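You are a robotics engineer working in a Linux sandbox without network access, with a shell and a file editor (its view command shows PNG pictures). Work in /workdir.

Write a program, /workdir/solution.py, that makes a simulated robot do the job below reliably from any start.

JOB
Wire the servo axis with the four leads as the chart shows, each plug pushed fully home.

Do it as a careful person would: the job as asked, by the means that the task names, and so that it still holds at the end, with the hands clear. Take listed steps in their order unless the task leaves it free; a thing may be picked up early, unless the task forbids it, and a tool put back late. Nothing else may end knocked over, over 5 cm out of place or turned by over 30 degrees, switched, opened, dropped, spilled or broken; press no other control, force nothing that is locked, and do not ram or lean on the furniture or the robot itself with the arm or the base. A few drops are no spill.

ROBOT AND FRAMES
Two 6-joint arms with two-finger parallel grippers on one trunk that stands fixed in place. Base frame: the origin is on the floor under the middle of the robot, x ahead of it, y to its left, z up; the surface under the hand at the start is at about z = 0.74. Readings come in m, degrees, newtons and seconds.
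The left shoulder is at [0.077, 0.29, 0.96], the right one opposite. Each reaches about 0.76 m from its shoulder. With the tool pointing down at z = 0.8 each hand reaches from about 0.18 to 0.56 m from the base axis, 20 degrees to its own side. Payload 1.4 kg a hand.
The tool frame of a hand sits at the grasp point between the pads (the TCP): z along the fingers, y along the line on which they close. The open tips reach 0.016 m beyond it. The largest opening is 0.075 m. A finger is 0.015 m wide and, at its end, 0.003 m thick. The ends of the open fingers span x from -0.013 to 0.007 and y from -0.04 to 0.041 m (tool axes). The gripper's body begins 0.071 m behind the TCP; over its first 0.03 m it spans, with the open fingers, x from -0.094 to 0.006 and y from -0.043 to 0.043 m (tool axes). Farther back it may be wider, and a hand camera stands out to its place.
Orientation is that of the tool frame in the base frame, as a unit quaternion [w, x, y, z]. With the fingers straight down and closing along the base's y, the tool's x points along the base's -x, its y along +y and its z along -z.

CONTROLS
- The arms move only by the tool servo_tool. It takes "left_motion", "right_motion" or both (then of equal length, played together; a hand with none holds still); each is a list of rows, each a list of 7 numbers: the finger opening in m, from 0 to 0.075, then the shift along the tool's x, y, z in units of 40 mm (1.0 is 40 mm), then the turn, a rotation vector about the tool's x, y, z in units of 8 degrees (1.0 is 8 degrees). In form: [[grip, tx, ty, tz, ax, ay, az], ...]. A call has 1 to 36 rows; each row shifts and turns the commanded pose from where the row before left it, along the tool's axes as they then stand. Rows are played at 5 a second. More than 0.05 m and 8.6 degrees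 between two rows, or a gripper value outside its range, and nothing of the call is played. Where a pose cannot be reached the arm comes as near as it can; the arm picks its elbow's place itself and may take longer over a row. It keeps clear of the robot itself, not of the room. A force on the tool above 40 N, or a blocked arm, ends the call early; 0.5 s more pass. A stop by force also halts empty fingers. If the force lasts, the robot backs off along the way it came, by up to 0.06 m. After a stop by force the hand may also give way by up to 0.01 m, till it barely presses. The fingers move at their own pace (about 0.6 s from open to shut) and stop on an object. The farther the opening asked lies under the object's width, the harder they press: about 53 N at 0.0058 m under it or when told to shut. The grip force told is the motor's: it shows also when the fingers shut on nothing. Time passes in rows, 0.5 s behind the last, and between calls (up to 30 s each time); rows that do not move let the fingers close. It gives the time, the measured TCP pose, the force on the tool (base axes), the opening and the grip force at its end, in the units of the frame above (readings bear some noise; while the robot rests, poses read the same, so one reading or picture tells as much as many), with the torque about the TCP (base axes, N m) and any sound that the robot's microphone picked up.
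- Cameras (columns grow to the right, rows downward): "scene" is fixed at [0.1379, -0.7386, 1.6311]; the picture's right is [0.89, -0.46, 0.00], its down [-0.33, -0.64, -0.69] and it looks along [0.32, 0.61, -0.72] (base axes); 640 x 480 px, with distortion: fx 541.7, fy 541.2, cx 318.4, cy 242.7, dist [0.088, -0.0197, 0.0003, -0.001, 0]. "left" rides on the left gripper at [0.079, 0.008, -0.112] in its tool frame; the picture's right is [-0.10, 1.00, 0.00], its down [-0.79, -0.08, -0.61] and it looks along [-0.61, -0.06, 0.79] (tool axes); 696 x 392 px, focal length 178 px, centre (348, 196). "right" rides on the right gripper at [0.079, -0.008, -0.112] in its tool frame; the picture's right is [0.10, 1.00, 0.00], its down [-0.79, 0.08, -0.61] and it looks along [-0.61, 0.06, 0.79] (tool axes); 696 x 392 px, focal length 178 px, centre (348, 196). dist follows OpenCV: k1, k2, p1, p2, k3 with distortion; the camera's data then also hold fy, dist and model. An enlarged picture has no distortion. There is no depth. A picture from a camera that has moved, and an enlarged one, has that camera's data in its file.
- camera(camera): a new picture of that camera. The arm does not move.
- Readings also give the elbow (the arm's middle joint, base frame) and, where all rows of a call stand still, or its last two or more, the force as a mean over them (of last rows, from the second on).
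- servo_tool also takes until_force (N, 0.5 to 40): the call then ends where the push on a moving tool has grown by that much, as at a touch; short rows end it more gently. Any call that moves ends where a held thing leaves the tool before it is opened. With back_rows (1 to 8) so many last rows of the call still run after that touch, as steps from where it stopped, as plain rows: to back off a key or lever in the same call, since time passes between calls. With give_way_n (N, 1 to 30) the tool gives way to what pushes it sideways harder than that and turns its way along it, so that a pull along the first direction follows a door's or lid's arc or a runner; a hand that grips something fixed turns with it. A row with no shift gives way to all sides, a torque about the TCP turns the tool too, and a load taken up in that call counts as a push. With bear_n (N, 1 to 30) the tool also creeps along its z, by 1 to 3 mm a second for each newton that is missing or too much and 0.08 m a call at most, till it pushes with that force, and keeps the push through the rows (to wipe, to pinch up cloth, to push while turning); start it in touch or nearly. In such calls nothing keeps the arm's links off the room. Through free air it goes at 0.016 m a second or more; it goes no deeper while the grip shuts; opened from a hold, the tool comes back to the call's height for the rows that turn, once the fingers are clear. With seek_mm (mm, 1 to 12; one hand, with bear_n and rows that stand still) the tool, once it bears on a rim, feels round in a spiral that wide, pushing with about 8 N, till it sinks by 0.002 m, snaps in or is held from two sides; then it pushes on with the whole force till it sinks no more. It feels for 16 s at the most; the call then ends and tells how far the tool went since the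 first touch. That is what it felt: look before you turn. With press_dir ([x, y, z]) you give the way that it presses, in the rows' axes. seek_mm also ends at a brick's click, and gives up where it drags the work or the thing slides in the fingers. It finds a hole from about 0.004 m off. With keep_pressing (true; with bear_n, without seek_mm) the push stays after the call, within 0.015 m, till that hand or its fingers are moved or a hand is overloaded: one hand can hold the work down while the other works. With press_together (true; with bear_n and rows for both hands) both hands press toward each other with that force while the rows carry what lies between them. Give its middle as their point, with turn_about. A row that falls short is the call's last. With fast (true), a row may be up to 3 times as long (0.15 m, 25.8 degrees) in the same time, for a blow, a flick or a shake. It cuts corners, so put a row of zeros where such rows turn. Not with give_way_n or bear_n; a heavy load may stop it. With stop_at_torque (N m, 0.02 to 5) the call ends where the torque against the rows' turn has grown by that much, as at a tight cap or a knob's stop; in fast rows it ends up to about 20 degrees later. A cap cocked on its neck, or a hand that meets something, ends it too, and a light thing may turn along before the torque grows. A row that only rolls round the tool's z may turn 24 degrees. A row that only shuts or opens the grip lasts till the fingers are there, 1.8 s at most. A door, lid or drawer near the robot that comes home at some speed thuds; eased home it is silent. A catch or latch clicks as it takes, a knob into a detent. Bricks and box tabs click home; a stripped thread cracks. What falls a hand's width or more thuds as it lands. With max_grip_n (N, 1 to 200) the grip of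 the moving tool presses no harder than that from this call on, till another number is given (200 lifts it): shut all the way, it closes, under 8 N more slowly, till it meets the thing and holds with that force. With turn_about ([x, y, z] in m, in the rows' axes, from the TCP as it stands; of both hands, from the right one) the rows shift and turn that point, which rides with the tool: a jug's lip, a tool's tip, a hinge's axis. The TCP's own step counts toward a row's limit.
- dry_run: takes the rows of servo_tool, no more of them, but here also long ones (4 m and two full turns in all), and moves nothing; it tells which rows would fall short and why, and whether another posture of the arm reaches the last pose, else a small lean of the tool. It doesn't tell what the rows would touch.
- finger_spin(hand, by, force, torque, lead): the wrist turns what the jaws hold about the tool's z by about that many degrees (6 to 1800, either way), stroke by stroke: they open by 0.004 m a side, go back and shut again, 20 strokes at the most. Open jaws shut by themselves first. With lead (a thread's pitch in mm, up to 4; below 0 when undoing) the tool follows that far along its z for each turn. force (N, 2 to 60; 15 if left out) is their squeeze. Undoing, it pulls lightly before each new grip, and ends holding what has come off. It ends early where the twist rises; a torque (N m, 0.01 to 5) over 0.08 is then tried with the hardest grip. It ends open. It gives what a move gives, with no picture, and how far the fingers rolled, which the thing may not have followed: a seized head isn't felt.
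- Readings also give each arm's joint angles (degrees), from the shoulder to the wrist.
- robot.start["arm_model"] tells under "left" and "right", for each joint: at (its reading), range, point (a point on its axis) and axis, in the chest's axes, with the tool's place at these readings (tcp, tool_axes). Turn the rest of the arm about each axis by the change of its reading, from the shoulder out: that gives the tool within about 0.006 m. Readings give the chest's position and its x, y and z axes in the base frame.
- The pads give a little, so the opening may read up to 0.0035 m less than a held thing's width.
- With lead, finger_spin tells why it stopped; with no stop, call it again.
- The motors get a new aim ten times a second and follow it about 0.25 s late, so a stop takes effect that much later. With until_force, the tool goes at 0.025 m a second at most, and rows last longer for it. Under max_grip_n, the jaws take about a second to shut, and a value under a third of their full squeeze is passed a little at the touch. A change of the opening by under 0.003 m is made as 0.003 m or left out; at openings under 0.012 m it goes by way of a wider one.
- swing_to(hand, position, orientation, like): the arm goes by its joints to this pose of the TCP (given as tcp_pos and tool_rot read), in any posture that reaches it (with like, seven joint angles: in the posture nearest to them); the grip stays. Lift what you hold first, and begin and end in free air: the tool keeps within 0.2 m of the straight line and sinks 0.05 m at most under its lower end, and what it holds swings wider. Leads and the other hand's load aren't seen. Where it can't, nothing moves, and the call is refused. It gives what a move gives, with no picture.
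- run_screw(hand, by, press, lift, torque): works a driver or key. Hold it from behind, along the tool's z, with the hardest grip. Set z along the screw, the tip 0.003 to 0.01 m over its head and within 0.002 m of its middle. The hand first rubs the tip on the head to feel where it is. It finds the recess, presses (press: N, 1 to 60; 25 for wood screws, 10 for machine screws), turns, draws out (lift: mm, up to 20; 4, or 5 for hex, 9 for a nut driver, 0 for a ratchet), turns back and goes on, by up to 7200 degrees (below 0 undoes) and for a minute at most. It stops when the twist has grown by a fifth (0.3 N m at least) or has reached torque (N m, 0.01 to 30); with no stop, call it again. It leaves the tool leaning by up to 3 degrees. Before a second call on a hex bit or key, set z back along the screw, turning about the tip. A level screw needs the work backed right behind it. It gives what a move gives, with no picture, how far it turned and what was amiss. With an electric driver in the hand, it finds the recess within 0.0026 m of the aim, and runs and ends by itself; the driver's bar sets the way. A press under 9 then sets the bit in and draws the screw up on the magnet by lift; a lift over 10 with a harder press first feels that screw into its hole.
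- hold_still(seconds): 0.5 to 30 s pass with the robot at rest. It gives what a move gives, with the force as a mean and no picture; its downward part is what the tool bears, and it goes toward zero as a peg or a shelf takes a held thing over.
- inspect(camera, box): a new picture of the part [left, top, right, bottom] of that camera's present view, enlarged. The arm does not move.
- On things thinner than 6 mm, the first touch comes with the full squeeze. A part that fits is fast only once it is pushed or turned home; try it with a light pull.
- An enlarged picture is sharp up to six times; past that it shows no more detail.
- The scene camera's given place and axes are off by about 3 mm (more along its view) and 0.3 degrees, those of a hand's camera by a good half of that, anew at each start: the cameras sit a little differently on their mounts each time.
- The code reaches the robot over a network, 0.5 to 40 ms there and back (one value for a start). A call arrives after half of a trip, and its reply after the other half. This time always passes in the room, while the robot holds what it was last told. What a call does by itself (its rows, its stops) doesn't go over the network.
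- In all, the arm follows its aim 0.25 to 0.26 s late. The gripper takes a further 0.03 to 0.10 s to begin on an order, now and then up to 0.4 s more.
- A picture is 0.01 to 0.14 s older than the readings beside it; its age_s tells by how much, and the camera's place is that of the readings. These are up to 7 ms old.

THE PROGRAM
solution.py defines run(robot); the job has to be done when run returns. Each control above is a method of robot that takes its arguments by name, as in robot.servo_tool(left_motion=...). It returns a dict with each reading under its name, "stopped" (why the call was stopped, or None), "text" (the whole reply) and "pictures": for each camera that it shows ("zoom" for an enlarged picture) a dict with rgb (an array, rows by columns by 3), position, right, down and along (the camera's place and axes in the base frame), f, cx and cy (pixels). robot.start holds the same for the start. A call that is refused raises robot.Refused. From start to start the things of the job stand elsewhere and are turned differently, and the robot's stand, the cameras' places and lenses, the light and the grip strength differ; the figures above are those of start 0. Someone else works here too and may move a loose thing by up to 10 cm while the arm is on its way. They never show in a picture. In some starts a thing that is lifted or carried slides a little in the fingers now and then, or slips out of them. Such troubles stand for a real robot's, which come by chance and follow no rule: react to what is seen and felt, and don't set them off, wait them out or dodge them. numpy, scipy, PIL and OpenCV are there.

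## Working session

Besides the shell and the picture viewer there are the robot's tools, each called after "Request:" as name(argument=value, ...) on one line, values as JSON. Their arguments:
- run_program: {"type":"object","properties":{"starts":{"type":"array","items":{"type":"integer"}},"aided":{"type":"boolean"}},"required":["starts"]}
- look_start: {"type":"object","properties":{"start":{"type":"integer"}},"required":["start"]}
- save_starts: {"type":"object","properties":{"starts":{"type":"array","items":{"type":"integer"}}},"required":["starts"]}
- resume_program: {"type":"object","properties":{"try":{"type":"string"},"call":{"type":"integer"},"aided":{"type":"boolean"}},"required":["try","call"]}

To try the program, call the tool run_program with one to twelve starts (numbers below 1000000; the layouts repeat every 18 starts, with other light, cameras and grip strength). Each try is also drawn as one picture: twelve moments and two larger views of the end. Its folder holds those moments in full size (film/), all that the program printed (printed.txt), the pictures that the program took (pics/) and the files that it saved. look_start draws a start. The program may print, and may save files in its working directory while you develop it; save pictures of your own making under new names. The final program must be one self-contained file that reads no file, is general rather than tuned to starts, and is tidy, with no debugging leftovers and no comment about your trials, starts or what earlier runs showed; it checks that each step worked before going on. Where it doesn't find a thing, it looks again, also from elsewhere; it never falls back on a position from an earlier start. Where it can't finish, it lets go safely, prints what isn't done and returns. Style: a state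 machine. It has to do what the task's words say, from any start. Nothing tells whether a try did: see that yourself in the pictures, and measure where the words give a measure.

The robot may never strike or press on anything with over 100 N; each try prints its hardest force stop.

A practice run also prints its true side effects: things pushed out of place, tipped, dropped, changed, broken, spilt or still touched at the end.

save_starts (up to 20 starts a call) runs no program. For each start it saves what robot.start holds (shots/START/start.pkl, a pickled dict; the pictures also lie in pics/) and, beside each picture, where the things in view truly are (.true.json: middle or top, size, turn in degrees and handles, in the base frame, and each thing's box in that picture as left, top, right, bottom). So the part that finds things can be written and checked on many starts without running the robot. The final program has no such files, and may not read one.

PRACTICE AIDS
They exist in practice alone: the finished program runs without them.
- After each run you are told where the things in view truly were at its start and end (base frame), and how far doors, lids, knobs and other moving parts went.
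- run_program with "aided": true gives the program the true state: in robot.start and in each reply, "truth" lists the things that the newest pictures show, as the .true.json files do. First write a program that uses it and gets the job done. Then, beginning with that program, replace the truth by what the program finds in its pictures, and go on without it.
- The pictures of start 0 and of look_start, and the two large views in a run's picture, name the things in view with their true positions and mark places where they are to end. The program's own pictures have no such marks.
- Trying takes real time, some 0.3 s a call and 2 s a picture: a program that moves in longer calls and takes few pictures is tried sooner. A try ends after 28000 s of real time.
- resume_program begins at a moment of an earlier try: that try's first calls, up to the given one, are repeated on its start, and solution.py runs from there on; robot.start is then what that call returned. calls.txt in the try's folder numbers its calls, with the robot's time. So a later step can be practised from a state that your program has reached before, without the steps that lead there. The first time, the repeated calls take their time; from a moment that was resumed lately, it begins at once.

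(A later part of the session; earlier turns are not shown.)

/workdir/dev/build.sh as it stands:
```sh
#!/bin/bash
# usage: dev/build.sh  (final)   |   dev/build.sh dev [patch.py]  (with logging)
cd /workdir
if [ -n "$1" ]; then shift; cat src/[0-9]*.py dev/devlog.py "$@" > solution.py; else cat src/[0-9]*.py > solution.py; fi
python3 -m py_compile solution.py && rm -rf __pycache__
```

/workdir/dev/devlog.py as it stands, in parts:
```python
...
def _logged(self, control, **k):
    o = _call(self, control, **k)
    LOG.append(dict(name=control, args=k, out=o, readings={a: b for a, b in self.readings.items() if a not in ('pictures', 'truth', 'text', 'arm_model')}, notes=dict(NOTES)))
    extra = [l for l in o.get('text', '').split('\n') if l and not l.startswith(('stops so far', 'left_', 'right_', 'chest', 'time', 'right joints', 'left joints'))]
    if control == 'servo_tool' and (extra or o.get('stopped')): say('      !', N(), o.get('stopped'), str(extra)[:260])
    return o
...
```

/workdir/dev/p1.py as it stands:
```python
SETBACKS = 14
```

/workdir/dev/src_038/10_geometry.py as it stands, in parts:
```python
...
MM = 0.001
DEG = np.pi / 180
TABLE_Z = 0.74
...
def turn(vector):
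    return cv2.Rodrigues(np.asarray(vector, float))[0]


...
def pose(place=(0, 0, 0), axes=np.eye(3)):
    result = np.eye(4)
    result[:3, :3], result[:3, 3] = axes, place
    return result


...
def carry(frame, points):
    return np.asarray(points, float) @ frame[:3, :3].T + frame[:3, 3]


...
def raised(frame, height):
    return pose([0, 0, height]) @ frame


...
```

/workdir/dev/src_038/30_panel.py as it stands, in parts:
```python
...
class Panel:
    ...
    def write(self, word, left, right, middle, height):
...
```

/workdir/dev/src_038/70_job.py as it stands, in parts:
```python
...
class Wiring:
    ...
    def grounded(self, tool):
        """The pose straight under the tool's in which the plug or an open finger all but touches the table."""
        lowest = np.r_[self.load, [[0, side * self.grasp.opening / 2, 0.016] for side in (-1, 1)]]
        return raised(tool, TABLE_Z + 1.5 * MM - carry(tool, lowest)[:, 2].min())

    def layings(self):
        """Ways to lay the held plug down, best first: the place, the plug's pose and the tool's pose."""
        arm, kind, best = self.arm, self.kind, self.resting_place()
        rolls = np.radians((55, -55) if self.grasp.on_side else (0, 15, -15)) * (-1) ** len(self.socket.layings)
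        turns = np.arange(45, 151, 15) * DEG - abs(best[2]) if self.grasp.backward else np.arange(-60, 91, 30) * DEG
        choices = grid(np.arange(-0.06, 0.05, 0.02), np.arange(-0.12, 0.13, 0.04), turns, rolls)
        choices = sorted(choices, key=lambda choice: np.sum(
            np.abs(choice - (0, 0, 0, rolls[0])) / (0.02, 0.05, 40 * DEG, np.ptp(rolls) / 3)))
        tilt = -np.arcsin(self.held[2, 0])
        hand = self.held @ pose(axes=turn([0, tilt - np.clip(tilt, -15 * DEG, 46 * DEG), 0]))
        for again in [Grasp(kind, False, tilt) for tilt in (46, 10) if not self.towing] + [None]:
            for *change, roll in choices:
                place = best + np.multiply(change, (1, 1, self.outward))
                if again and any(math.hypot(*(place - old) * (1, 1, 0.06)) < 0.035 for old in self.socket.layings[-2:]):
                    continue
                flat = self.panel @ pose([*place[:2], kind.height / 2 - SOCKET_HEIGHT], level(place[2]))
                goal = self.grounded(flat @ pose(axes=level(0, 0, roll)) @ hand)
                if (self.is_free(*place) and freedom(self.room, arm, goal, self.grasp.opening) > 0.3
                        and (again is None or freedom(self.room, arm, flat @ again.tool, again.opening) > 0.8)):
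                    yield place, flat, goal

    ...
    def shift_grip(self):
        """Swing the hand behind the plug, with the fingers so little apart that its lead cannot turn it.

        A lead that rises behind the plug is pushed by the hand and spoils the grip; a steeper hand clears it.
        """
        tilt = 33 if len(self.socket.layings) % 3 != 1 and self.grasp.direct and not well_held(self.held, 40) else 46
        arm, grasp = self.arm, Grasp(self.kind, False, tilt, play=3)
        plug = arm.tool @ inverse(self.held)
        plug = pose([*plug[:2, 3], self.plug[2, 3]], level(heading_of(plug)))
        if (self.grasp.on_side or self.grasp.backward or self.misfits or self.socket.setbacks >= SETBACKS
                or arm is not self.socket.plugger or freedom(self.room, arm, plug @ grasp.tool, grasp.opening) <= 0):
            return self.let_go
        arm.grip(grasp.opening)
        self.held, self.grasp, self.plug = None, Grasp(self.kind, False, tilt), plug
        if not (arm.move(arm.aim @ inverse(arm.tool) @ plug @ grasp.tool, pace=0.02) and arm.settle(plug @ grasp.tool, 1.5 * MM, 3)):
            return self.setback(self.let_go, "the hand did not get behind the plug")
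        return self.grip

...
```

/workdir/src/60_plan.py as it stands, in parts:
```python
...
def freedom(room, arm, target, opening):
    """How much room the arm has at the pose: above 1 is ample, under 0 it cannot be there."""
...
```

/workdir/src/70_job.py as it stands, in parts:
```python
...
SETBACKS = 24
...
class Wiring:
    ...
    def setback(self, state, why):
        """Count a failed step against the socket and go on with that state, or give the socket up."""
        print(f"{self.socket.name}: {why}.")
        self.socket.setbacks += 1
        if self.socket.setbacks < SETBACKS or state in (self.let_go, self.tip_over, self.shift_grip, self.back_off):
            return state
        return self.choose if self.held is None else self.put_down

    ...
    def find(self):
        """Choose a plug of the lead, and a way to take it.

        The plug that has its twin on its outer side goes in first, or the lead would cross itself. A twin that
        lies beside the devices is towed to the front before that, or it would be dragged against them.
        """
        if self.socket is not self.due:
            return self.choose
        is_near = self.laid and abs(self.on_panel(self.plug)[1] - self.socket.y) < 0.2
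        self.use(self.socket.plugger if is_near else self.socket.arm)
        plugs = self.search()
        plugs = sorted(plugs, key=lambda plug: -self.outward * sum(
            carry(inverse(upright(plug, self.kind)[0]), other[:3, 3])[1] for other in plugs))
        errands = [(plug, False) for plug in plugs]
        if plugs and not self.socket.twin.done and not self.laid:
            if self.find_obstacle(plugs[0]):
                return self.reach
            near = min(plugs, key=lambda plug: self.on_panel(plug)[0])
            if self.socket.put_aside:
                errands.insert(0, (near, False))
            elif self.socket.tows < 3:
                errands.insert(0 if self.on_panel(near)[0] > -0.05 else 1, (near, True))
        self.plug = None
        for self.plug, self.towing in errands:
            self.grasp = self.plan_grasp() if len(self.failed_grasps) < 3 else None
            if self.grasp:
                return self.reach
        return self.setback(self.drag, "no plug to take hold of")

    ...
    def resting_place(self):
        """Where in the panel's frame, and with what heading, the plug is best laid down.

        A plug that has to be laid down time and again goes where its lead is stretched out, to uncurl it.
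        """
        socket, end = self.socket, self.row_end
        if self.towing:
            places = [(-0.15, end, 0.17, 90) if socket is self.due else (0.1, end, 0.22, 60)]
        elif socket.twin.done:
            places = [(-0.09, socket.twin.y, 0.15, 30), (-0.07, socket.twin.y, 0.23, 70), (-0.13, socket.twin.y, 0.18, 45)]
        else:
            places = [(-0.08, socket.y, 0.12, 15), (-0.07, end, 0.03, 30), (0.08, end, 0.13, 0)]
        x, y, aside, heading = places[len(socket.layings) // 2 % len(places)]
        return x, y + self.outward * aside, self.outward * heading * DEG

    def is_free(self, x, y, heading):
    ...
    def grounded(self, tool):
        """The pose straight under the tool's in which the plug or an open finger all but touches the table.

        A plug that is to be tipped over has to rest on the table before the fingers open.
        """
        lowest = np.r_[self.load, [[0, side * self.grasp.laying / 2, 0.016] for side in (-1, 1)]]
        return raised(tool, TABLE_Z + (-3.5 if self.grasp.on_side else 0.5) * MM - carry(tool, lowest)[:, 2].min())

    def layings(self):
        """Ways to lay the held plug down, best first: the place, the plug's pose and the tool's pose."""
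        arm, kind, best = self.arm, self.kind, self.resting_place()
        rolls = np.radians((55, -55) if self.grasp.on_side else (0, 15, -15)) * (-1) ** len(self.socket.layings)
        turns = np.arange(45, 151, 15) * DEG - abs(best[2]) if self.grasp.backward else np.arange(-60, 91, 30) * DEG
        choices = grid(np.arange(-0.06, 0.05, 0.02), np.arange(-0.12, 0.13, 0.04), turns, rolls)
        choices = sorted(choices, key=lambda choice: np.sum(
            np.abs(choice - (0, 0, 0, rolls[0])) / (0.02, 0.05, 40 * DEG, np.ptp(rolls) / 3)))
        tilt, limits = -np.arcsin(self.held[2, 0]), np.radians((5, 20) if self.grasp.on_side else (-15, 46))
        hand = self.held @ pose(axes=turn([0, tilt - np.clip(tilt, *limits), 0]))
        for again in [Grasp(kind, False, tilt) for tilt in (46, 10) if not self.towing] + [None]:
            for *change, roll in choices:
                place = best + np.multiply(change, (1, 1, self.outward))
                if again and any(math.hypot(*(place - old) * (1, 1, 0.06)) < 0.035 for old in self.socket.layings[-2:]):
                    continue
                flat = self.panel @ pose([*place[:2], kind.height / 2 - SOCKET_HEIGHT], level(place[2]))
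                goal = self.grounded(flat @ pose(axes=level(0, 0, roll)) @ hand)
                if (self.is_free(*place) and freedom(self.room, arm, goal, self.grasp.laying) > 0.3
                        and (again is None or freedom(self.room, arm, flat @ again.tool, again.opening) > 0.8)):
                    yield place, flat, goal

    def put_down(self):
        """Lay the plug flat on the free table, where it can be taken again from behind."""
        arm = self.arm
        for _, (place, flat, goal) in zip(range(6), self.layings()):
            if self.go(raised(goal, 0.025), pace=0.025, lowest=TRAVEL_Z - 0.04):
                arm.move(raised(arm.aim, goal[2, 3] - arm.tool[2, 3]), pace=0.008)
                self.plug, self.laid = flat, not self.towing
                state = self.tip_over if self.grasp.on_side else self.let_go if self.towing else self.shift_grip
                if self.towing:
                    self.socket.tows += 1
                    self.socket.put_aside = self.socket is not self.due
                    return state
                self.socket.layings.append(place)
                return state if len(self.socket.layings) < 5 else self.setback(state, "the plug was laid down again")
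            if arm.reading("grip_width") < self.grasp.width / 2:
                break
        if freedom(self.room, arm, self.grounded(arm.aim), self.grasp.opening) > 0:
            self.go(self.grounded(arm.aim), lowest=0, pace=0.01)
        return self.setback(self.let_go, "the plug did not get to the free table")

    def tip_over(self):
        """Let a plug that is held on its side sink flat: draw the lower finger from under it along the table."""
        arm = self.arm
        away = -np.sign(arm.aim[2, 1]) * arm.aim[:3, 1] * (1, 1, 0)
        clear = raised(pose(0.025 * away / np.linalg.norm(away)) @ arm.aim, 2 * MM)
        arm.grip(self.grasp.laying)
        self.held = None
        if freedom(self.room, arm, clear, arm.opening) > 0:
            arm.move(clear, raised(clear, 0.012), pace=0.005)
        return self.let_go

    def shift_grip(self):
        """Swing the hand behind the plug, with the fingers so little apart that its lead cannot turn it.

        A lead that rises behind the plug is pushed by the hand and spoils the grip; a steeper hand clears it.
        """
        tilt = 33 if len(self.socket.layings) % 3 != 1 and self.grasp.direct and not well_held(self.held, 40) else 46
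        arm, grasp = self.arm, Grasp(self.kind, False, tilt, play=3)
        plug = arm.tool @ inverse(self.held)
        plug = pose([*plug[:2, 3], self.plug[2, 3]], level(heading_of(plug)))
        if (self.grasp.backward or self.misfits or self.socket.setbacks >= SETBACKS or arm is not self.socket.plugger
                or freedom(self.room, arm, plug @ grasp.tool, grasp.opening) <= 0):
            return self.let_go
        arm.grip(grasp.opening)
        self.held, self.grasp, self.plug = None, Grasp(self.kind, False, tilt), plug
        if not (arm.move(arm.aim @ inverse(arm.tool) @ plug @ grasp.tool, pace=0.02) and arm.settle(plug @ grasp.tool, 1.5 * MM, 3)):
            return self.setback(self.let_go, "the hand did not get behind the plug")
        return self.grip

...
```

View /workdir/v/m.png

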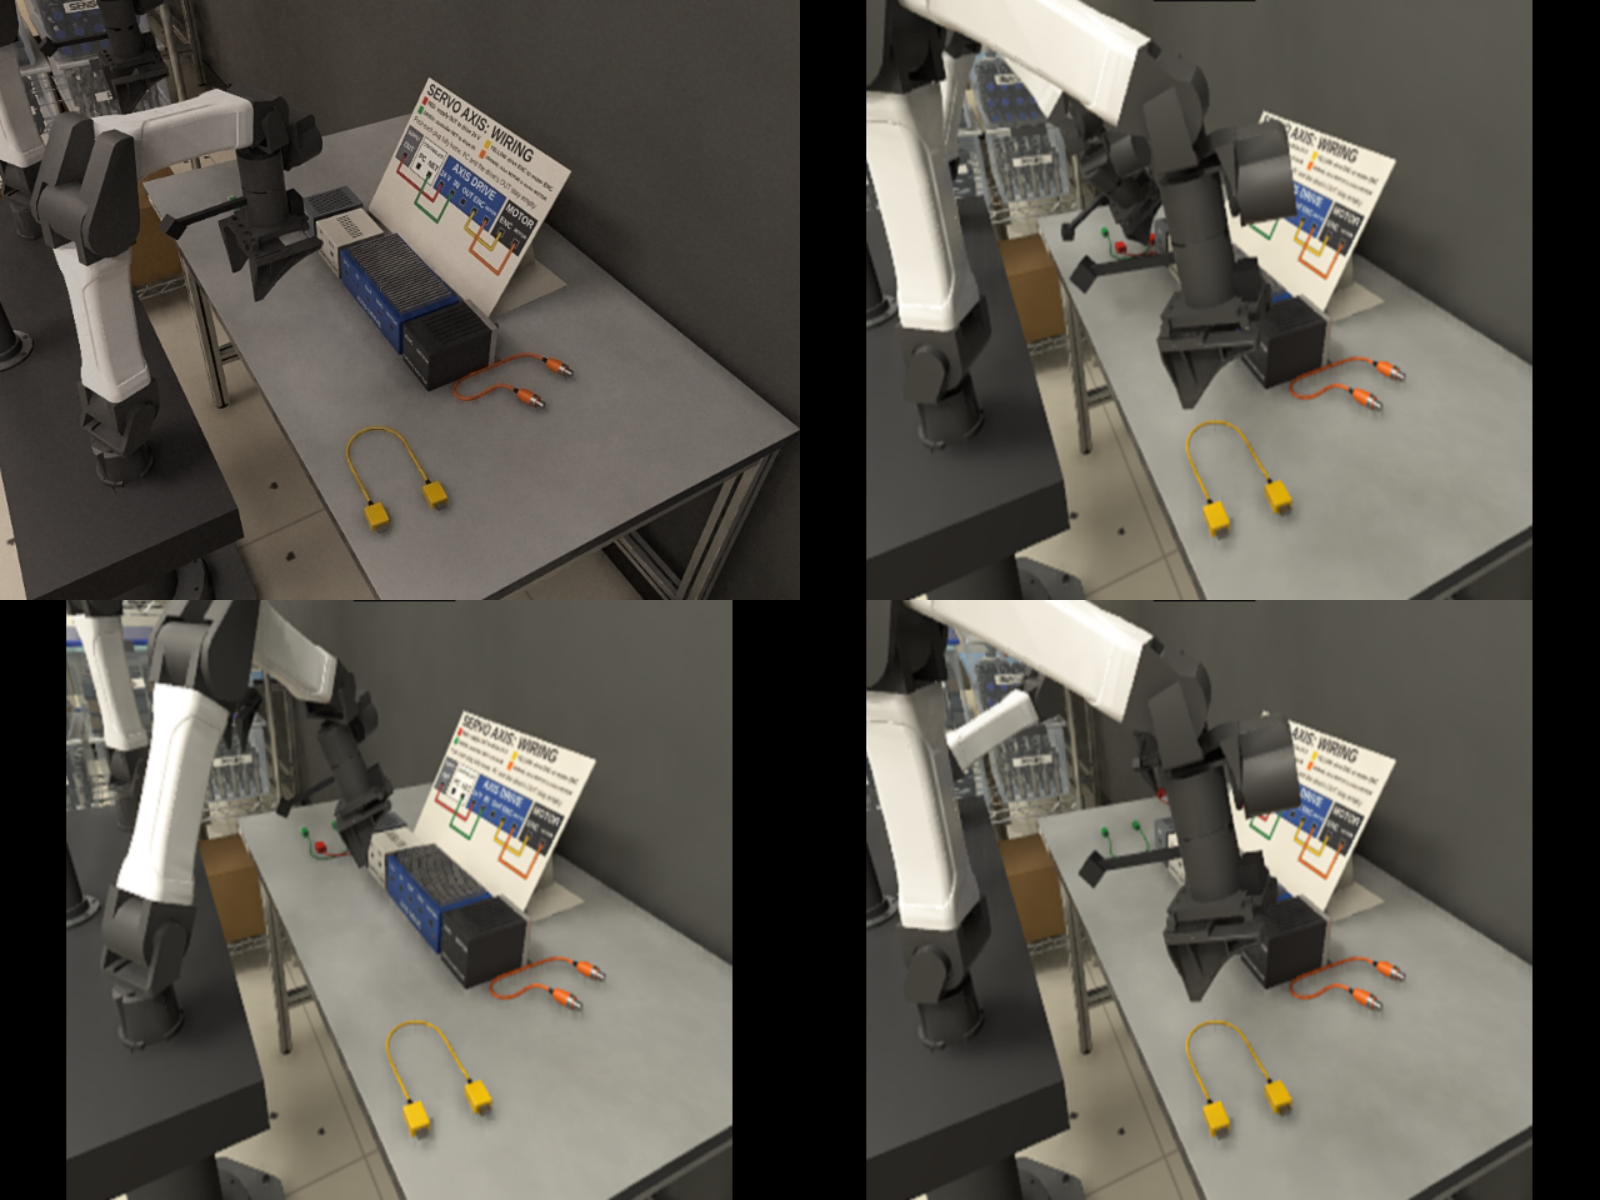

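```bash
cd /workdir; cp -r src dev/src_039; cp dev/src_038/60_plan.py src/60_plan.py; python3 - <<'E'
import re
p='/workdir/src/70_job.py'; s=open(p).read()
def rep(a,b):
    global s
    assert s.count(a)==1,(s.count(a),a)
    s=s.replace(a,b)
rep("state in (self.let_go, self.tip_over, self.shift_grip, self.back_off)","state in (self.let_go, self.shift_grip, self.back_off)")
rep("""            if self.socket.put_aside:
                errands.insert(0, (near, False))
            elif self.socket.tows < 3:
""","""            if self.socket.tows < 3:
""")
rep('''        """The pose straight under the tool's in which the plug or an open finger all but touches the table.

        A plug that is to be tipped over has to rest on the table before the fingers open.
        """
        lowest = np.r_[self.load, [[0, side * self.grasp.laying / 2, 0.016] for side in (-1, 1)]]
        return raised(tool, TABLE_Z + (-3.5 if self.grasp.on_side else 0.5) * MM - carry(tool, lowest)[:, 2].min())
''','''        """The pose straight under the tool's in which the plug or an open finger all but touches the table."""
        lowest = np.r_[self.load, [[0, side * self.grasp.opening / 2, 0.016] for side in (-1, 1)]]
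        return raised(tool, TABLE_Z + MM - carry(tool, lowest)[:, 2].min())
''')
rep('''        tilt, limits = -np.arcsin(self.held[2, 0]), np.radians((5, 20) if self.grasp.on_side else (-15, 46))
        hand = self.held @ pose(axes=turn([0, tilt - np.clip(tilt, *limits), 0]))
''','''        tilt = -np.arcsin(self.held[2, 0])
        hand = self.held @ pose(axes=turn([0, tilt - np.clip(tilt, -15 * DEG, 46 * DEG), 0]))
''')
rep("freedom(self.room, arm, goal, self.grasp.laying) > 0.3","freedom(self.room, arm, goal, self.grasp.opening) > 0.3")
rep('''                state = self.tip_over if self.grasp.on_side else self.let_go if self.towing else self.shift_grip
                if self.towing:
                    self.socket.tows += 1
                    self.socket.put_aside = self.socket is not self.due
                    return state
                self.socket.layings.append(place)
                return state if len(self.socket.layings) < 5 else self.setback(state, "the plug was laid down again")
''','''                if self.towing:
                    self.socket.tows += 1
                    self.socket.put_aside |= self.socket is not self.due
                    return self.let_go
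                self.socket.layings.append(place)
                if len(self.socket.layings) > 4:
                    return self.setback(self.shift_grip, "the plug had to be laid down again")
                return self.shift_grip
''')
i=s.index("    def tip_over(self):"); j=s.index("    def shift_grip(self):"); s=s[:i]+s[j:]
rep('''        if (self.grasp.backward or self.misfits or self.socket.setbacks >= SETBACKS or arm is not self.socket.plugger
                or freedom(self.room, arm, plug @ grasp.tool, grasp.opening) <= 0):''','''        if (self.grasp.on_side or self.grasp.backward or self.misfits or self.socket.setbacks >= SETBACKS
                or arm is not self.socket.plugger or freedom(self.room, arm, plug @ grasp.tool, grasp.opening) <= 0):''')
open(p,'w').write(s)
p='/workdir/dev/devlog.py'; s=open(p).read()
rep("'right joints', 'left joints'))","'right joints', 'left joints', 'head pan'))")
open(p,'w').write(s)
E
diff dev/src_038/70_job.py src/70_job.py | grep -c '^[<>]'; cat dev/sm.py | head -40
```

```text
54
# one line per socket: states with peck/push counts and setbacks
import sys,re,glob
for d in sorted(sum((glob.glob(f'/workdir/runs/{a}*') for a in sys.argv[1:]),[])):
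    print(d.split('/')[-1]); out=''; cur=None; st=None; n=0
    for l in open(d+'/trace.txt'):
        m=re.match(r'([A-Z_]+) (.*) call (\d+) t=',l)
        if m:
            if st in('ENTER','PUSH'): out+=str(n)
            st,n=m.group(1),0
            if st in('CHOOSE','SURVEY','FINISH'): continue
            if m.group(2)!=cur and st!='CHECK': cur=m.group(2); out+=f'\n  {cur}@{m.group(3)}:'
            out+={'FIND':' F','REACH':'r','GRIP':'g','DRAW_OUT':'','CARRY_OVER':'','ALIGN':' a','ENTER':'E','PUSH':'P','RELEASE':' ok','CHECK':' c','LET_GO':'l','PUT_DOWN':'D','BACK_OFF':'b','SHIFT_GRIP':'S','DRAG':' DRAG','REGRIP':' REGRIP'}.get(st,st)
        elif l.startswith('   mouth'): n+=1
        elif l.startswith('   grasp') and ' tow ' in l: out+='t'
        elif l.startswith('   proud'): out+=l.split()[2]
        elif 'SETBACK' in l: out+='['+l.split('SETBACK')[1].strip().replace('the ','')[:28]+']'
        elif '      !' in l and 'snap' not in l: out+='<'+l.split(None,2)[2].strip()[:36]+'>'
        elif 'Traceback' in l: out+=' TRACEBACK'
    print(out.replace(' c[socket cannot be made out]','').lstrip('\n'))
```

```bash
cd /workdir; dev/build.sh dev dev/p1.py
```

```text
(no output)
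```

Request:
run_program(starts=[314,332,350,368,386,306,310,319,311,320,323,318], aided=true)

```text
start 314: the program ran to its end; ended at 763 s after 393 calls; force stops 0; side effects: none; picture: runs/040_start314/film.png
truly, at the start (base frame, m): red power lead middle [0.552, 0.244, 0.746]; red plug middle [0.451, 0.288, 0.748], turned 3.0 degrees; red plug middle [0.541, 0.293, 0.748], turned 3.0 degrees; green network lead middle [0.476, 0.289, 0.743]; green plug middle [0.439, 0.39, 0.747], turned 1.0 degrees; green plug middle [0.529, 0.392, 0.747], turned 1.0 degrees; yellow encoder lead middle [0.394, -0.368, 0.743]; yellow plug middle [0.34, -0.466, 0.747], turned 175.0 degrees; yellow plug middle [0.429, -0.474, 0.747], turned 175.0 degrees; orange motor lead middle [0.634, -0.313, 0.745]; orange plug middle [0.658, -0.39, 0.75], turned -158.0 degrees; orange plug middle [0.742, -0.356, 0.75], turned -158.0 degrees
truly, at the end (base frame, m): red power lead middle [0.437, 0.078, 0.77]; red plug middle [0.516, 0.192, 0.785], turned -90.0 degrees; red plug middle [0.516, 0.007, 0.785], turned -91.0 degrees; green network lead middle [0.42, 0.03, 0.764]; green plug middle [0.517, 0.072, 0.784], turned -90.0 degrees; green plug middle [0.517, -0.036, 0.785], turned -90.0 degrees; yellow encoder lead middle [0.414, -0.174, 0.768]; yellow plug middle [0.513, -0.225, 0.785], turned -90.0 degrees; yellow plug middle [0.513, -0.122, 0.785], turned -90.0 degrees; orange motor lead middle [0.431, -0.252, 0.775]; orange plug middle [0.514, -0.269, 0.785], turned -90.0 degrees; orange plug middle [0.514, -0.165, 0.785], turned -90.0 degrees
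done 8 real 1514s setbacks 2 find grip

start 332: the program ran to its end; ended at 790 s after 406 calls; force stops 0; side effects: none; picture: runs/040_start332/film.png
truly, at the start (base frame, m): red power lead middle [0.552, 0.244, 0.746]; red plug middle [0.451, 0.288, 0.748], turned 3.0 degrees; red plug middle [0.541, 0.293, 0.748], turned 3.0 degrees; green network lead middle [0.476, 0.289, 0.743]; green plug middle [0.439, 0.39, 0.747], turned 1.0 degrees; green plug middle [0.529, 0.392, 0.747], turned 1.0 degrees; yellow encoder lead middle [0.394, -0.368, 0.743]; yellow plug middle [0.34, -0.466, 0.747], turned 175.0 degrees; yellow plug middle [0.429, -0.474, 0.747], turned 175.0 degrees; orange motor lead middle [0.634, -0.313, 0.745]; orange plug middle [0.658, -0.39, 0.75], turned -158.0 degrees; orange plug middle [0.742, -0.356, 0.75], turned -158.0 degrees
truly, at the end (base frame, m): red power lead middle [0.435, 0.078, 0.778]; red plug middle [0.516, 0.192, 0.785], turned -90.0 degrees; red plug middle [0.516, 0.007, 0.785], turned -90.0 degrees; green network lead middle [0.426, 0.051, 0.77]; green plug middle [0.517, 0.072, 0.785], turned -90.0 degrees; green plug middle [0.517, -0.035, 0.785], turned -93.0 degrees; yellow encoder lead middle [0.414, -0.173, 0.767]; yellow plug middle [0.513, -0.225, 0.785], turned -90.0 degrees; yellow plug middle [0.513, -0.122, 0.785], turned -90.0 degrees; orange motor lead middle [0.431, -0.252, 0.774]; orange plug middle [0.514, -0.269, 0.785], turned -90.0 degrees; orange plug middle [0.514, -0.165, 0.785], turned -90.0 degrees
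done 8 real 1466s setbacks 5 find reach reach reach find

start 350: the program ran to its end; ended at 837 s after 429 calls; force stops 1, the hardest at 40 N; side effects: none; picture: runs/040_start350/film.png
truly, at the start (base frame, m): red power lead middle [0.552, 0.244, 0.746]; red plug middle [0.451, 0.288, 0.748], turned 3.0 degrees; red plug middle [0.541, 0.293, 0.748], turned 3.0 degrees; green network lead middle [0.476, 0.289, 0.743]; green plug middle [0.439, 0.39, 0.747], turned 1.0 degrees; green plug middle [0.529, 0.392, 0.747], turned 1.0 degrees; yellow encoder lead middle [0.394, -0.368, 0.743]; yellow plug middle [0.34, -0.466, 0.747], turned 175.0 degrees; yellow plug middle [0.429, -0.474, 0.747], turned 175.0 degrees; orange motor lead middle [0.634, -0.313, 0.745]; orange plug middle [0.658, -0.39, 0.75], turned -158.0 degrees; orange plug middle [0.742, -0.356, 0.75], turned -158.0 degrees
truly, at the end (base frame, m): red power lead middle [0.437, 0.078, 0.769]; red plug middle [0.516, 0.192, 0.785], turned -90.0 degrees; red plug middle [0.516, 0.007, 0.785], turned -91.0 degrees; green network lead middle [0.42, 0.027, 0.762]; green plug middle [0.517, 0.072, 0.785], turned -90.0 degrees; green plug middle [0.517, -0.036, 0.785], turned -90.0 degrees; yellow encoder lead middle [0.414, -0.174, 0.768]; yellow plug middle [0.514, -0.225, 0.785], turned -90.0 degrees; yellow plug middle [0.513, -0.122, 0.785], turned -90.0 degrees; orange motor lead middle [0.431, -0.252, 0.775]; orange plug middle [0.514, -0.269, 0.785], turned -90.0 degrees; orange plug middle [0.514, -0.165, 0.785], turned -90.0 degrees
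done 8 real 1666s setbacks 4 find push push align

start 368: the program ran to its end; ended at 753 s after 392 calls; force stops 0; side effects: none; picture: runs/040_start368/film.png
truly, at the start (base frame, m): red power lead middle [0.552, 0.244, 0.746]; red plug middle [0.451, 0.288, 0.748], turned 3.0 degrees; red plug middle [0.541, 0.293, 0.748], turned 3.0 degrees; green network lead middle [0.476, 0.289, 0.743]; green plug middle [0.439, 0.39, 0.747], turned 1.0 degrees; green plug middle [0.529, 0.392, 0.747], turned 1.0 degrees; yellow encoder lead middle [0.394, -0.368, 0.743]; yellow plug middle [0.34, -0.466, 0.747], turned 175.0 degrees; yellow plug middle [0.429, -0.474, 0.747], turned 175.0 degrees
truly, at the end (base frame, m): red power lead middle [0.437, 0.079, 0.771]; red plug middle [0.516, 0.192, 0.786], turned -90.0 degrees; red plug middle [0.516, 0.007, 0.785], turned -91.0 degrees; green network lead middle [0.419, 0.028, 0.764]; green plug middle [0.517, 0.072, 0.785], turned -90.0 degrees; green plug middle [0.517, -0.036, 0.785], turned -90.0 degrees; yellow encoder lead middle [0.414, -0.173, 0.767]; yellow plug middle [0.513, -0.225, 0.785], turned -90.0 degrees; yellow plug middle [0.513, -0.122, 0.785], turned -91.0 degrees; orange motor lead middle [0.431, -0.252, 0.775]; orange plug middle [0.514, -0.269, 0.785], turned -90.0 degrees; orange plug middle [0.514, -0.165, 0.785], turned -90.0 degrees
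done 8 real 1434s setbacks 2 align find

start 386: the program ran to its end; ended at 748 s after 385 calls; force stops 0; side effects: none; picture: runs/040_start386/film.png
truly, at the start (base frame, m): red power lead middle [0.552, 0.244, 0.746]; red plug middle [0.451, 0.288, 0.748], turned 3.0 degrees; red plug middle [0.541, 0.293, 0.748], turned 3.0 degrees; green network lead middle [0.476, 0.289, 0.743]; green plug middle [0.439, 0.39, 0.747], turned 1.0 degrees; green plug middle [0.529, 0.392, 0.747], turned 1.0 degrees; yellow encoder lead middle [0.394, -0.368, 0.743]; yellow plug middle [0.34, -0.466, 0.747], turned 175.0 degrees; yellow plug middle [0.429, -0.474, 0.747], turned 175.0 degrees; orange motor lead middle [0.634, -0.313, 0.745]; orange plug middle [0.658, -0.39, 0.75], turned -158.0 degrees; orange plug middle [0.742, -0.356, 0.75], turned -158.0 degrees
truly, at the end (base frame, m): red power lead middle [0.437, 0.078, 0.77]; red plug middle [0.516, 0.192, 0.785], turned -90.0 degrees; red plug middle [0.516, 0.007, 0.785], turned -90.0 degrees; green network lead middle [0.419, 0.028, 0.763]; green plug middle [0.517, 0.072, 0.785], turned -90.0 degrees; green plug middle [0.517, -0.036, 0.785], turned -90.0 degrees; yellow encoder lead middle [0.414, -0.174, 0.768]; yellow plug middle [0.513, -0.225, 0.785], turned -90.0 degrees; yellow plug middle [0.513, -0.122, 0.785], turned -90.0 degrees; orange motor lead middle [0.43, -0.252, 0.774]; orange plug middle [0.514, -0.269, 0.785], turned -90.0 degrees; orange plug middle [0.514, -0.165, 0.785], turned -90.0 degrees
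done 8 real 1454s setbacks 2 find grip

start 306: the program ran to its end; ended at 686 s after 345 calls; force stops 0; side effects: none; picture: runs/040_start306/film.png
truly, at the start (base frame, m): red plug middle [0.521, 0.274, 0.748], turned 1.0 degrees; green network lead middle [0.396, 0.279, 0.743]; green plug middle [0.375, 0.391, 0.747], turned -13.0 degrees; green plug middle [0.463, 0.371, 0.747], turned -13.0 degrees; yellow encoder lead middle [0.437, -0.272, 0.744]; yellow plug middle [0.4, -0.351, 0.747], turned 171.0 degrees; yellow plug middle [0.468, -0.384, 0.747], turned 171.0 degrees; orange motor lead middle [0.659, -0.407, 0.745]; orange plug middle [0.601, -0.471, 0.75], turned 143.0 degrees; orange plug middle [0.673, -0.525, 0.75], turned 143.0 degrees
truly, at the end (base frame, m): red power lead middle [0.418, 0.099, 0.788]; red plug middle [0.466, 0.192, 0.786], turned -90.0 degrees; red plug middle [0.466, 0.007, 0.785], turned -91.0 degrees; green network lead middle [0.368, 0.017, 0.763]; green plug middle [0.467, 0.072, 0.785], turned -90.0 degrees; green plug middle [0.467, -0.036, 0.785], turned -90.0 degrees; yellow encoder lead middle [0.372, -0.192, 0.768]; yellow plug middle [0.463, -0.225, 0.785], turned -90.0 degrees; yellow plug middle [0.463, -0.122, 0.785], turned -90.0 degrees; orange motor lead middle [0.376, -0.247, 0.769]; orange plug middle [0.464, -0.269, 0.785], turned -91.0 degrees; orange plug middle [0.464, -0.165, 0.785], turned -90.0 degrees
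done 8 real 1340s setbacks 0

start 310: the program ran to its end; ended at 1045 s after 580 calls; force stops 0; side effects: none; picture: runs/040_start310/film.png
truly, at the start (base frame, m): red power lead middle [0.612, 0.357, 0.744]; red plug middle [0.636, 0.466, 0.748], turned -36.0 degrees; red plug middle [0.709, 0.414, 0.748], turned -36.0 degrees; green network lead middle [0.422, 0.212, 0.743]; green plug middle [0.403, 0.324, 0.747], turned -13.0 degrees; green plug middle [0.491, 0.303, 0.747], turned -16.0 degrees; yellow encoder lead middle [0.408, -0.4, 0.744]; yellow plug middle [0.335, -0.49, 0.747], turned 170.0 degrees; yellow plug middle [0.424, -0.506, 0.747], turned 170.0 degrees; orange motor lead middle [0.544, -0.318, 0.745]; orange plug middle [0.438, -0.373, 0.75], turned 162.0 degrees; orange plug middle [0.525, -0.399, 0.75], turned 163.0 degrees
truly, at the end (base frame, m): red power lead middle [0.612, 0.357, 0.744]; red plug middle [0.709, 0.414, 0.748], turned -36.0 degrees; green network lead middle [0.261, 0.13, 0.743]; green plug middle [0.34, 0.242, 0.747], turned -51.0 degrees; green plug middle [0.37, 0.081, 0.747], turned -85.0 degrees; yellow encoder lead middle [0.429, -0.173, 0.764]; yellow plug middle [0.463, -0.225, 0.785], turned 90.0 degrees; yellow plug middle [0.463, -0.122, 0.785], turned -90.0 degrees; orange motor lead middle [0.368, -0.246, 0.797]; orange plug middle [0.319, -0.373, 0.75], turned -34.0 degrees; orange plug middle [0.461, -0.166, 0.785], turned -88.0 degrees; wiring chart middle [0.76, -0.012, 0.873], turned -77.0 degrees
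Traceback (most recent call last):
  File "solution.py", line 2061, in run
    state = state()
  File "solution.py", line 2007, in g
    if _time.time() - T0 > globals().get('WATCHDOG', 1900): raise RuntimeError('watchdog')
                                                            ^^^^^^^^^^^^^^^^^^^^^^^^^^^^^^
RuntimeError: watchdog

done 3 real 1902s setbacks 16 find shift_grip find find find drag find drag find drag find drag find align put_down shift_grip

start 319: the program ran to its end; ended at 720 s after 372 calls; force stops 0; side effects: none; picture: runs/040_start319/film.png
truly, at the start (base frame, m): red power lead middle [0.615, 0.282, 0.744]; red plug middle [0.59, 0.391, 0.748], turned -10.0 degrees; red plug middle [0.678, 0.375, 0.748], turned -10.0 degrees; green network lead middle [0.432, 0.124, 0.743]; green plug middle [0.371, 0.214, 0.747], turned 15.0 degrees; green plug middle [0.458, 0.238, 0.747], turned 15.0 degrees; yellow encoder lead middle [0.408, -0.369, 0.743]; yellow plug middle [0.403, -0.48, 0.747], turned -159.0 degrees; yellow plug middle [0.487, -0.447, 0.747], turned -159.0 degrees; orange motor lead middle [0.575, -0.342, 0.745]; orange plug middle [0.557, -0.396, 0.75], turned -172.0 degrees; orange plug middle [0.646, -0.383, 0.75], turned -173.0 degrees
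truly, at the end (base frame, m): red power lead middle [0.373, 0.05, 0.77]; red plug middle [0.466, 0.142, 0.785], turned -90.0 degrees; red plug middle [0.466, -0.043, 0.785], turned -90.0 degrees; green network lead middle [0.367, -0.024, 0.766]; green plug middle [0.467, 0.022, 0.785], turned -90.0 degrees; green plug middle [0.467, -0.086, 0.785], turned -90.0 degrees; yellow encoder lead middle [0.364, -0.223, 0.768]; yellow plug middle [0.463, -0.275, 0.785], turned -90.0 degrees; yellow plug middle [0.463, -0.172, 0.785], turned -90.0 degrees; orange motor lead middle [0.409, -0.289, 0.783]; orange plug middle [0.464, -0.319, 0.785], turned -90.0 degrees; orange plug middle [0.464, -0.215, 0.785], turned -90.0 degrees
done 8 real 1351s setbacks 1 grip

start 311: the program ran to its end; ended at 805 s after 405 calls; force stops 0; side effects: none; picture: runs/040_start311/film.png
truly, at the start (base frame, m): red power lead middle [0.553, 0.36, 0.744]; red plug middle [0.443, 0.406, 0.748], turned 22.0 degrees; red plug middle [0.526, 0.44, 0.748], turned 22.0 degrees; green network lead middle [0.534, 0.463, 0.743]; green plug middle [0.442, 0.53, 0.747], turned 31.0 degrees; green plug middle [0.519, 0.576, 0.747], turned 31.0 degrees; yellow encoder lead middle [0.42, -0.144, 0.743]; yellow plug middle [0.375, -0.246, 0.747], turned -180.0 degrees; yellow plug middle [0.465, -0.246, 0.747], turned 180.0 degrees; orange motor lead middle [0.574, -0.223, 0.745]; orange plug middle [0.536, -0.318, 0.75], turned -176.0 degrees; orange plug middle [0.626, -0.311, 0.75], turned -176.0 degrees
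truly, at the end (base frame, m): red power lead middle [0.378, 0.216, 0.778]; red plug middle [0.465, 0.107, 0.785], turned 89.0 degrees; red plug middle [0.466, 0.292, 0.785], turned 91.0 degrees; green network lead middle [0.366, 0.117, 0.768]; green plug middle [0.467, 0.172, 0.785], turned -89.0 degrees; green plug middle [0.467, 0.064, 0.785], turned -90.0 degrees; yellow encoder lead middle [0.364, -0.074, 0.768]; yellow plug middle [0.463, -0.125, 0.785], turned -90.0 degrees; yellow plug middle [0.463, -0.022, 0.785], turned -90.0 degrees; orange motor lead middle [0.373, -0.117, 0.774]; orange plug middle [0.464, -0.169, 0.785], turned -90.0 degrees; orange plug middle [0.464, -0.065, 0.785], turned -90.0 degrees
done 8 real 1581s setbacks 0

start 320: the program ran to its end; ended at 951 s after 481 calls; force stops 0; side effects: rig red lead a is still touched; picture: runs/040_start320/film.png
truly, at the start (base frame, m): red power lead middle [0.624, 0.253, 0.754]; red plug middle [0.522, 0.308, 0.748], turned 30.0 degrees; red plug middle [0.6, 0.353, 0.748], turned 30.0 degrees; green network lead middle [0.524, 0.321, 0.743]; green plug middle [0.477, 0.424, 0.747], turned 1.0 degrees; green plug middle [0.567, 0.426, 0.747], turned 1.0 degrees; yellow encoder lead middle [0.539, -0.427, 0.743]; yellow plug middle [0.462, -0.508, 0.747], turned 160.0 degrees; yellow plug middle [0.546, -0.539, 0.747], turned 160.0 degrees; orange motor lead middle [0.577, -0.315, 0.745]; orange plug middle [0.551, -0.408, 0.75], turned -166.0 degrees; orange plug middle [0.638, -0.386, 0.75], turned -166.0 degrees
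truly, at the end (base frame, m): red power lead middle [0.381, 0.092, 0.768]; red plug middle [0.458, 0.192, 0.785], turned -90.0 degrees; red plug middle [0.466, 0.007, 0.785], turned -91.0 degrees; green network lead middle [0.369, 0.016, 0.762]; green plug middle [0.467, 0.072, 0.785], turned -90.0 degrees; green plug middle [0.467, -0.036, 0.785], turned -90.0 degrees; yellow encoder lead middle [0.401, -0.208, 0.759]; yellow plug middle [0.443, -0.305, 0.748], turned 52.0 degrees; yellow plug middle [0.463, -0.122, 0.785], turned -90.0 degrees; orange motor lead middle [0.39, -0.251, 0.775]; orange plug middle [0.464, -0.27, 0.786], turned 88.0 degrees; orange plug middle [0.462, -0.166, 0.785], turned -88.0 degrees; wiring chart middle [0.748, 0.036, 0.873], turned -95.0 degrees
Traceback (most recent call last):
  File "solution.py", line 2061, in run
    state = state()
  File "solution.py", line 2007, in g
    if _time.time() - T0 > globals().get('WATCHDOG', 1900): raise RuntimeError('watchdog')
                                                            ^^^^^^^^^^^^^^^^^^^^^^^^^^^^^^
RuntimeError: watchdog

done 7 real 1920s setbacks 8 align grip find drag find find check find

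start 323: the program ran to its end; ended at 737 s after 374 calls; force stops 0; side effects: none; picture: runs/040_start323/film.png
truly, at the start (base frame, m): red power lead middle [0.688, 0.246, 0.744]; red plug middle [0.643, 0.341, 0.748], turned 0.0 degrees; red plug middle [0.733, 0.34, 0.748], turned 0.0 degrees; green network lead middle [0.53, 0.194, 0.743]; green plug middle [0.442, 0.266, 0.747], turned 27.0 degrees; green plug middle [0.521, 0.307, 0.747], turned 27.0 degrees; yellow encoder lead middle [0.431, -0.379, 0.743]; yellow plug middle [0.35, -0.455, 0.747], turned 157.0 degrees; yellow plug middle [0.432, -0.49, 0.747], turned 157.0 degrees; orange motor lead middle [0.635, -0.411, 0.745]; orange plug middle [0.681, -0.481, 0.75], turned -142.0 degrees; orange plug middle [0.752, -0.425, 0.75], turned -142.0 degrees
truly, at the end (base frame, m): red power lead middle [0.428, -0.001, 0.773]; red plug middle [0.516, 0.092, 0.785], turned -90.0 degrees; red plug middle [0.516, -0.093, 0.785], turned -90.0 degrees; green network lead middle [0.417, -0.081, 0.767]; green plug middle [0.518, -0.028, 0.785], turned -90.0 degrees; green plug middle [0.517, -0.136, 0.785], turned -90.0 degrees; yellow encoder lead middle [0.414, -0.273, 0.768]; yellow plug middle [0.513, -0.325, 0.785], turned -90.0 degrees; yellow plug middle [0.513, -0.222, 0.785], turned -90.0 degrees; orange motor lead middle [0.427, -0.35, 0.78]; orange plug middle [0.514, -0.369, 0.785], turned -90.0 degrees; orange plug middle [0.514, -0.265, 0.785], turned -90.0 degrees
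done 8 real 1328s setbacks 0

start 318: the program ran to its end; ended at 683 s after 346 calls; force stops 0; side effects: none; picture: runs/040_start318/film.png
truly, at the start (base frame, m): red power lead middle [0.58, 0.269, 0.744]; red plug middle [0.544, 0.352, 0.748], turned 10.0 degrees; red plug middle [0.633, 0.367, 0.748], turned 10.0 degrees; green network lead middle [0.386, 0.233, 0.743]; green plug middle [0.338, 0.336, 0.747], turned 1.0 degrees; green plug middle [0.428, 0.338, 0.747], turned 2.0 degrees; yellow encoder lead middle [0.567, -0.419, 0.743]; yellow plug middle [0.47, -0.473, 0.747], turned 143.0 degrees; yellow plug middle [0.542, -0.527, 0.747], turned 143.0 degrees; orange motor lead middle [0.664, -0.387, 0.745]; orange plug middle [0.632, -0.492, 0.75], turned -177.0 degrees; orange plug middle [0.722, -0.487, 0.75], turned -177.0 degrees
truly, at the end (base frame, m): red power lead middle [0.38, 0.111, 0.772]; red plug middle [0.466, 0.192, 0.785], turned -89.0 degrees; red plug middle [0.466, 0.007, 0.785], turned -90.0 degrees; green network lead middle [0.367, 0.018, 0.766]; green plug middle [0.468, 0.072, 0.785], turned -90.0 degrees; green plug middle [0.467, -0.036, 0.785], turned -90.0 degrees; yellow encoder lead middle [0.364, -0.174, 0.769]; yellow plug middle [0.463, -0.225, 0.785], turned -90.0 degrees; yellow plug middle [0.463, -0.122, 0.785], turned -90.0 degrees; orange motor lead middle [0.362, -0.222, 0.773]; orange plug middle [0.464, -0.269, 0.785], turned -90.0 degrees; orange plug middle [0.464, -0.165, 0.785], turned -90.0 degrees
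done 8 real 1243s setbacks 0
```

```bash
cd /workdir; cp -r src dev/src_040; python3 dev/sm.py 040_start310 040_start320 040_start350 040_start332 | cut -c1-900
```

```text
040_start310
  drive ENC@34: Frg aE2P4 ok c-0.25
  motor ENC@67: F[no plug to take hold of] DRAGHAULl FrgDSl FrgDSgDSgDSg aE3P4 ok c-0.75
  drive MOTOR@167: FrgDS[hand did not get behind plug]l Frg aE2P4 ok c-0.5
  motor MOTOR@221: F[no plug to take hold of] DRAGHAUL<stopped in row 18 (right hand): the >l F[no plug to take hold of] DRAGHAUL<stopped in row 18 (right hand): the >l F[no plug to take hold of] DRAG[fingers did not close on cab]l F[no plug to take hold of] DRAG[fingers did not close on cab]l F[no plug to take hold of] DRAG[fingers did not close on cab]l F[no plug to take hold of] DRAG[fingers did not close on cab]l F[no plug to take hold of] DRAGHAULl FrgDSl FrgDSl FrgDSl FrgDSg a[plug has slid in fingers]D[plug had to be laid down aga]S[hand did not get behind plug]l
  drive IN@565: FrgDS TRACEBACK
040_start320
  drive ENC@34: FtrgDl Frg aE2P3 ok c-0.25
  motor ENC@77: FrgDSg a[plug has to be taken anew]DSl FrgDSl Frg aE2P3 ok c0.25
  drive MOTOR@144: FrgDSgDSgDSg aE2P4 ok c-0.75
  motor MOTOR@199: FrgDSl FrgDSgDSg[fingers did not close on plu]l F[no plug to take hold of] DRAG[fingers did not close on cab]l F[no plug to take hold of] DRAGHAUL<None ['heard: pop']>l F[no plug to take hold of] DRAGHAUL<stopped in row 20 (right hand): the >l Frg aE2P5 ok c-1.0
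  drive IN@299: FtrgDl Frg aE2P4 ok c-0.5
  controller NET@345: FrgDSg aE2P4 ok c-0.5
  drive 24 V@381: FrgDSl FrgDSg aE2P2 ok c3.75[plug is not fully home] REGRIPP4 ok c-0.25
  supply OUT@454: F[no plug to take hold of] DRAGHAULl Frg aE TRACEBACK
040_start332
  drive ENC@34: Frg aE2P3 ok c-0.25
  motor ENC@63: Frg aE2P4 ok c-0.0
  drive MOTOR@93: F[no plug to take hold of] DRAGHAULl FtrgDl Frg aE3P4 ok c-0.75
  motor MOTOR@154: Frg aE2P4 ok c-0.5
  drive IN@184: Ft
  drive 24 V@189:rgDl Ft
  drive IN@202: FrgDSg aE2P3 ok c-0.75
  controller NET@241: FrgDSg aE2P3 ok c-0.5
  drive 24 V@276: FtrgDl Frg aE2P3 ok c-0.25
  supply OUT@321: Fr[fingers did not get down]l Fr[fingers did not get down]l Fr[fingers did not get down]l F[no plug to take hold of] DRAGHAULl Frg aE2P3 ok c-0.5 c0.5 c0.5 c-0.25 c-0.0 c-0.0 c-0.75 c-0.5
040_start350
  drive ENC@34: Frg aE2P3 ok c-0.25
  motor ENC@62: Frg aE2P4 ok c-0.25
  drive MOTOR@94: F[no plug to take hold of] DRAGHAULl FtrgDl Frg aE2P4 ok c-0.75
  motor MOTOR@152: Frg aE2P4 ok c-0.5
  drive IN@182: Ft
  drive 24 V@187:rgDl Ft
  drive IN@198: FrgDSg aE2P3 ok c-0.25
  controller NET@238: FrgDSg aE2P4 ok c-0.25
  drive 24 V@276: FtrgDl Frg aE2P3 ok c-0.0
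  supply OUT@322: Frg<stopped in row 1 (left hand): the fo> aE2P<stopped in row 13 (left hand): the a>[plug did not snap home]7b aE2P[plug did not snap home]7b a[plug has to be taken anew]DSl Frg aE2P3 ok c0.25 c-0.0 c0.5 c-0.0 c-0.0 c-0.25 c-0.5 c-0.5
```

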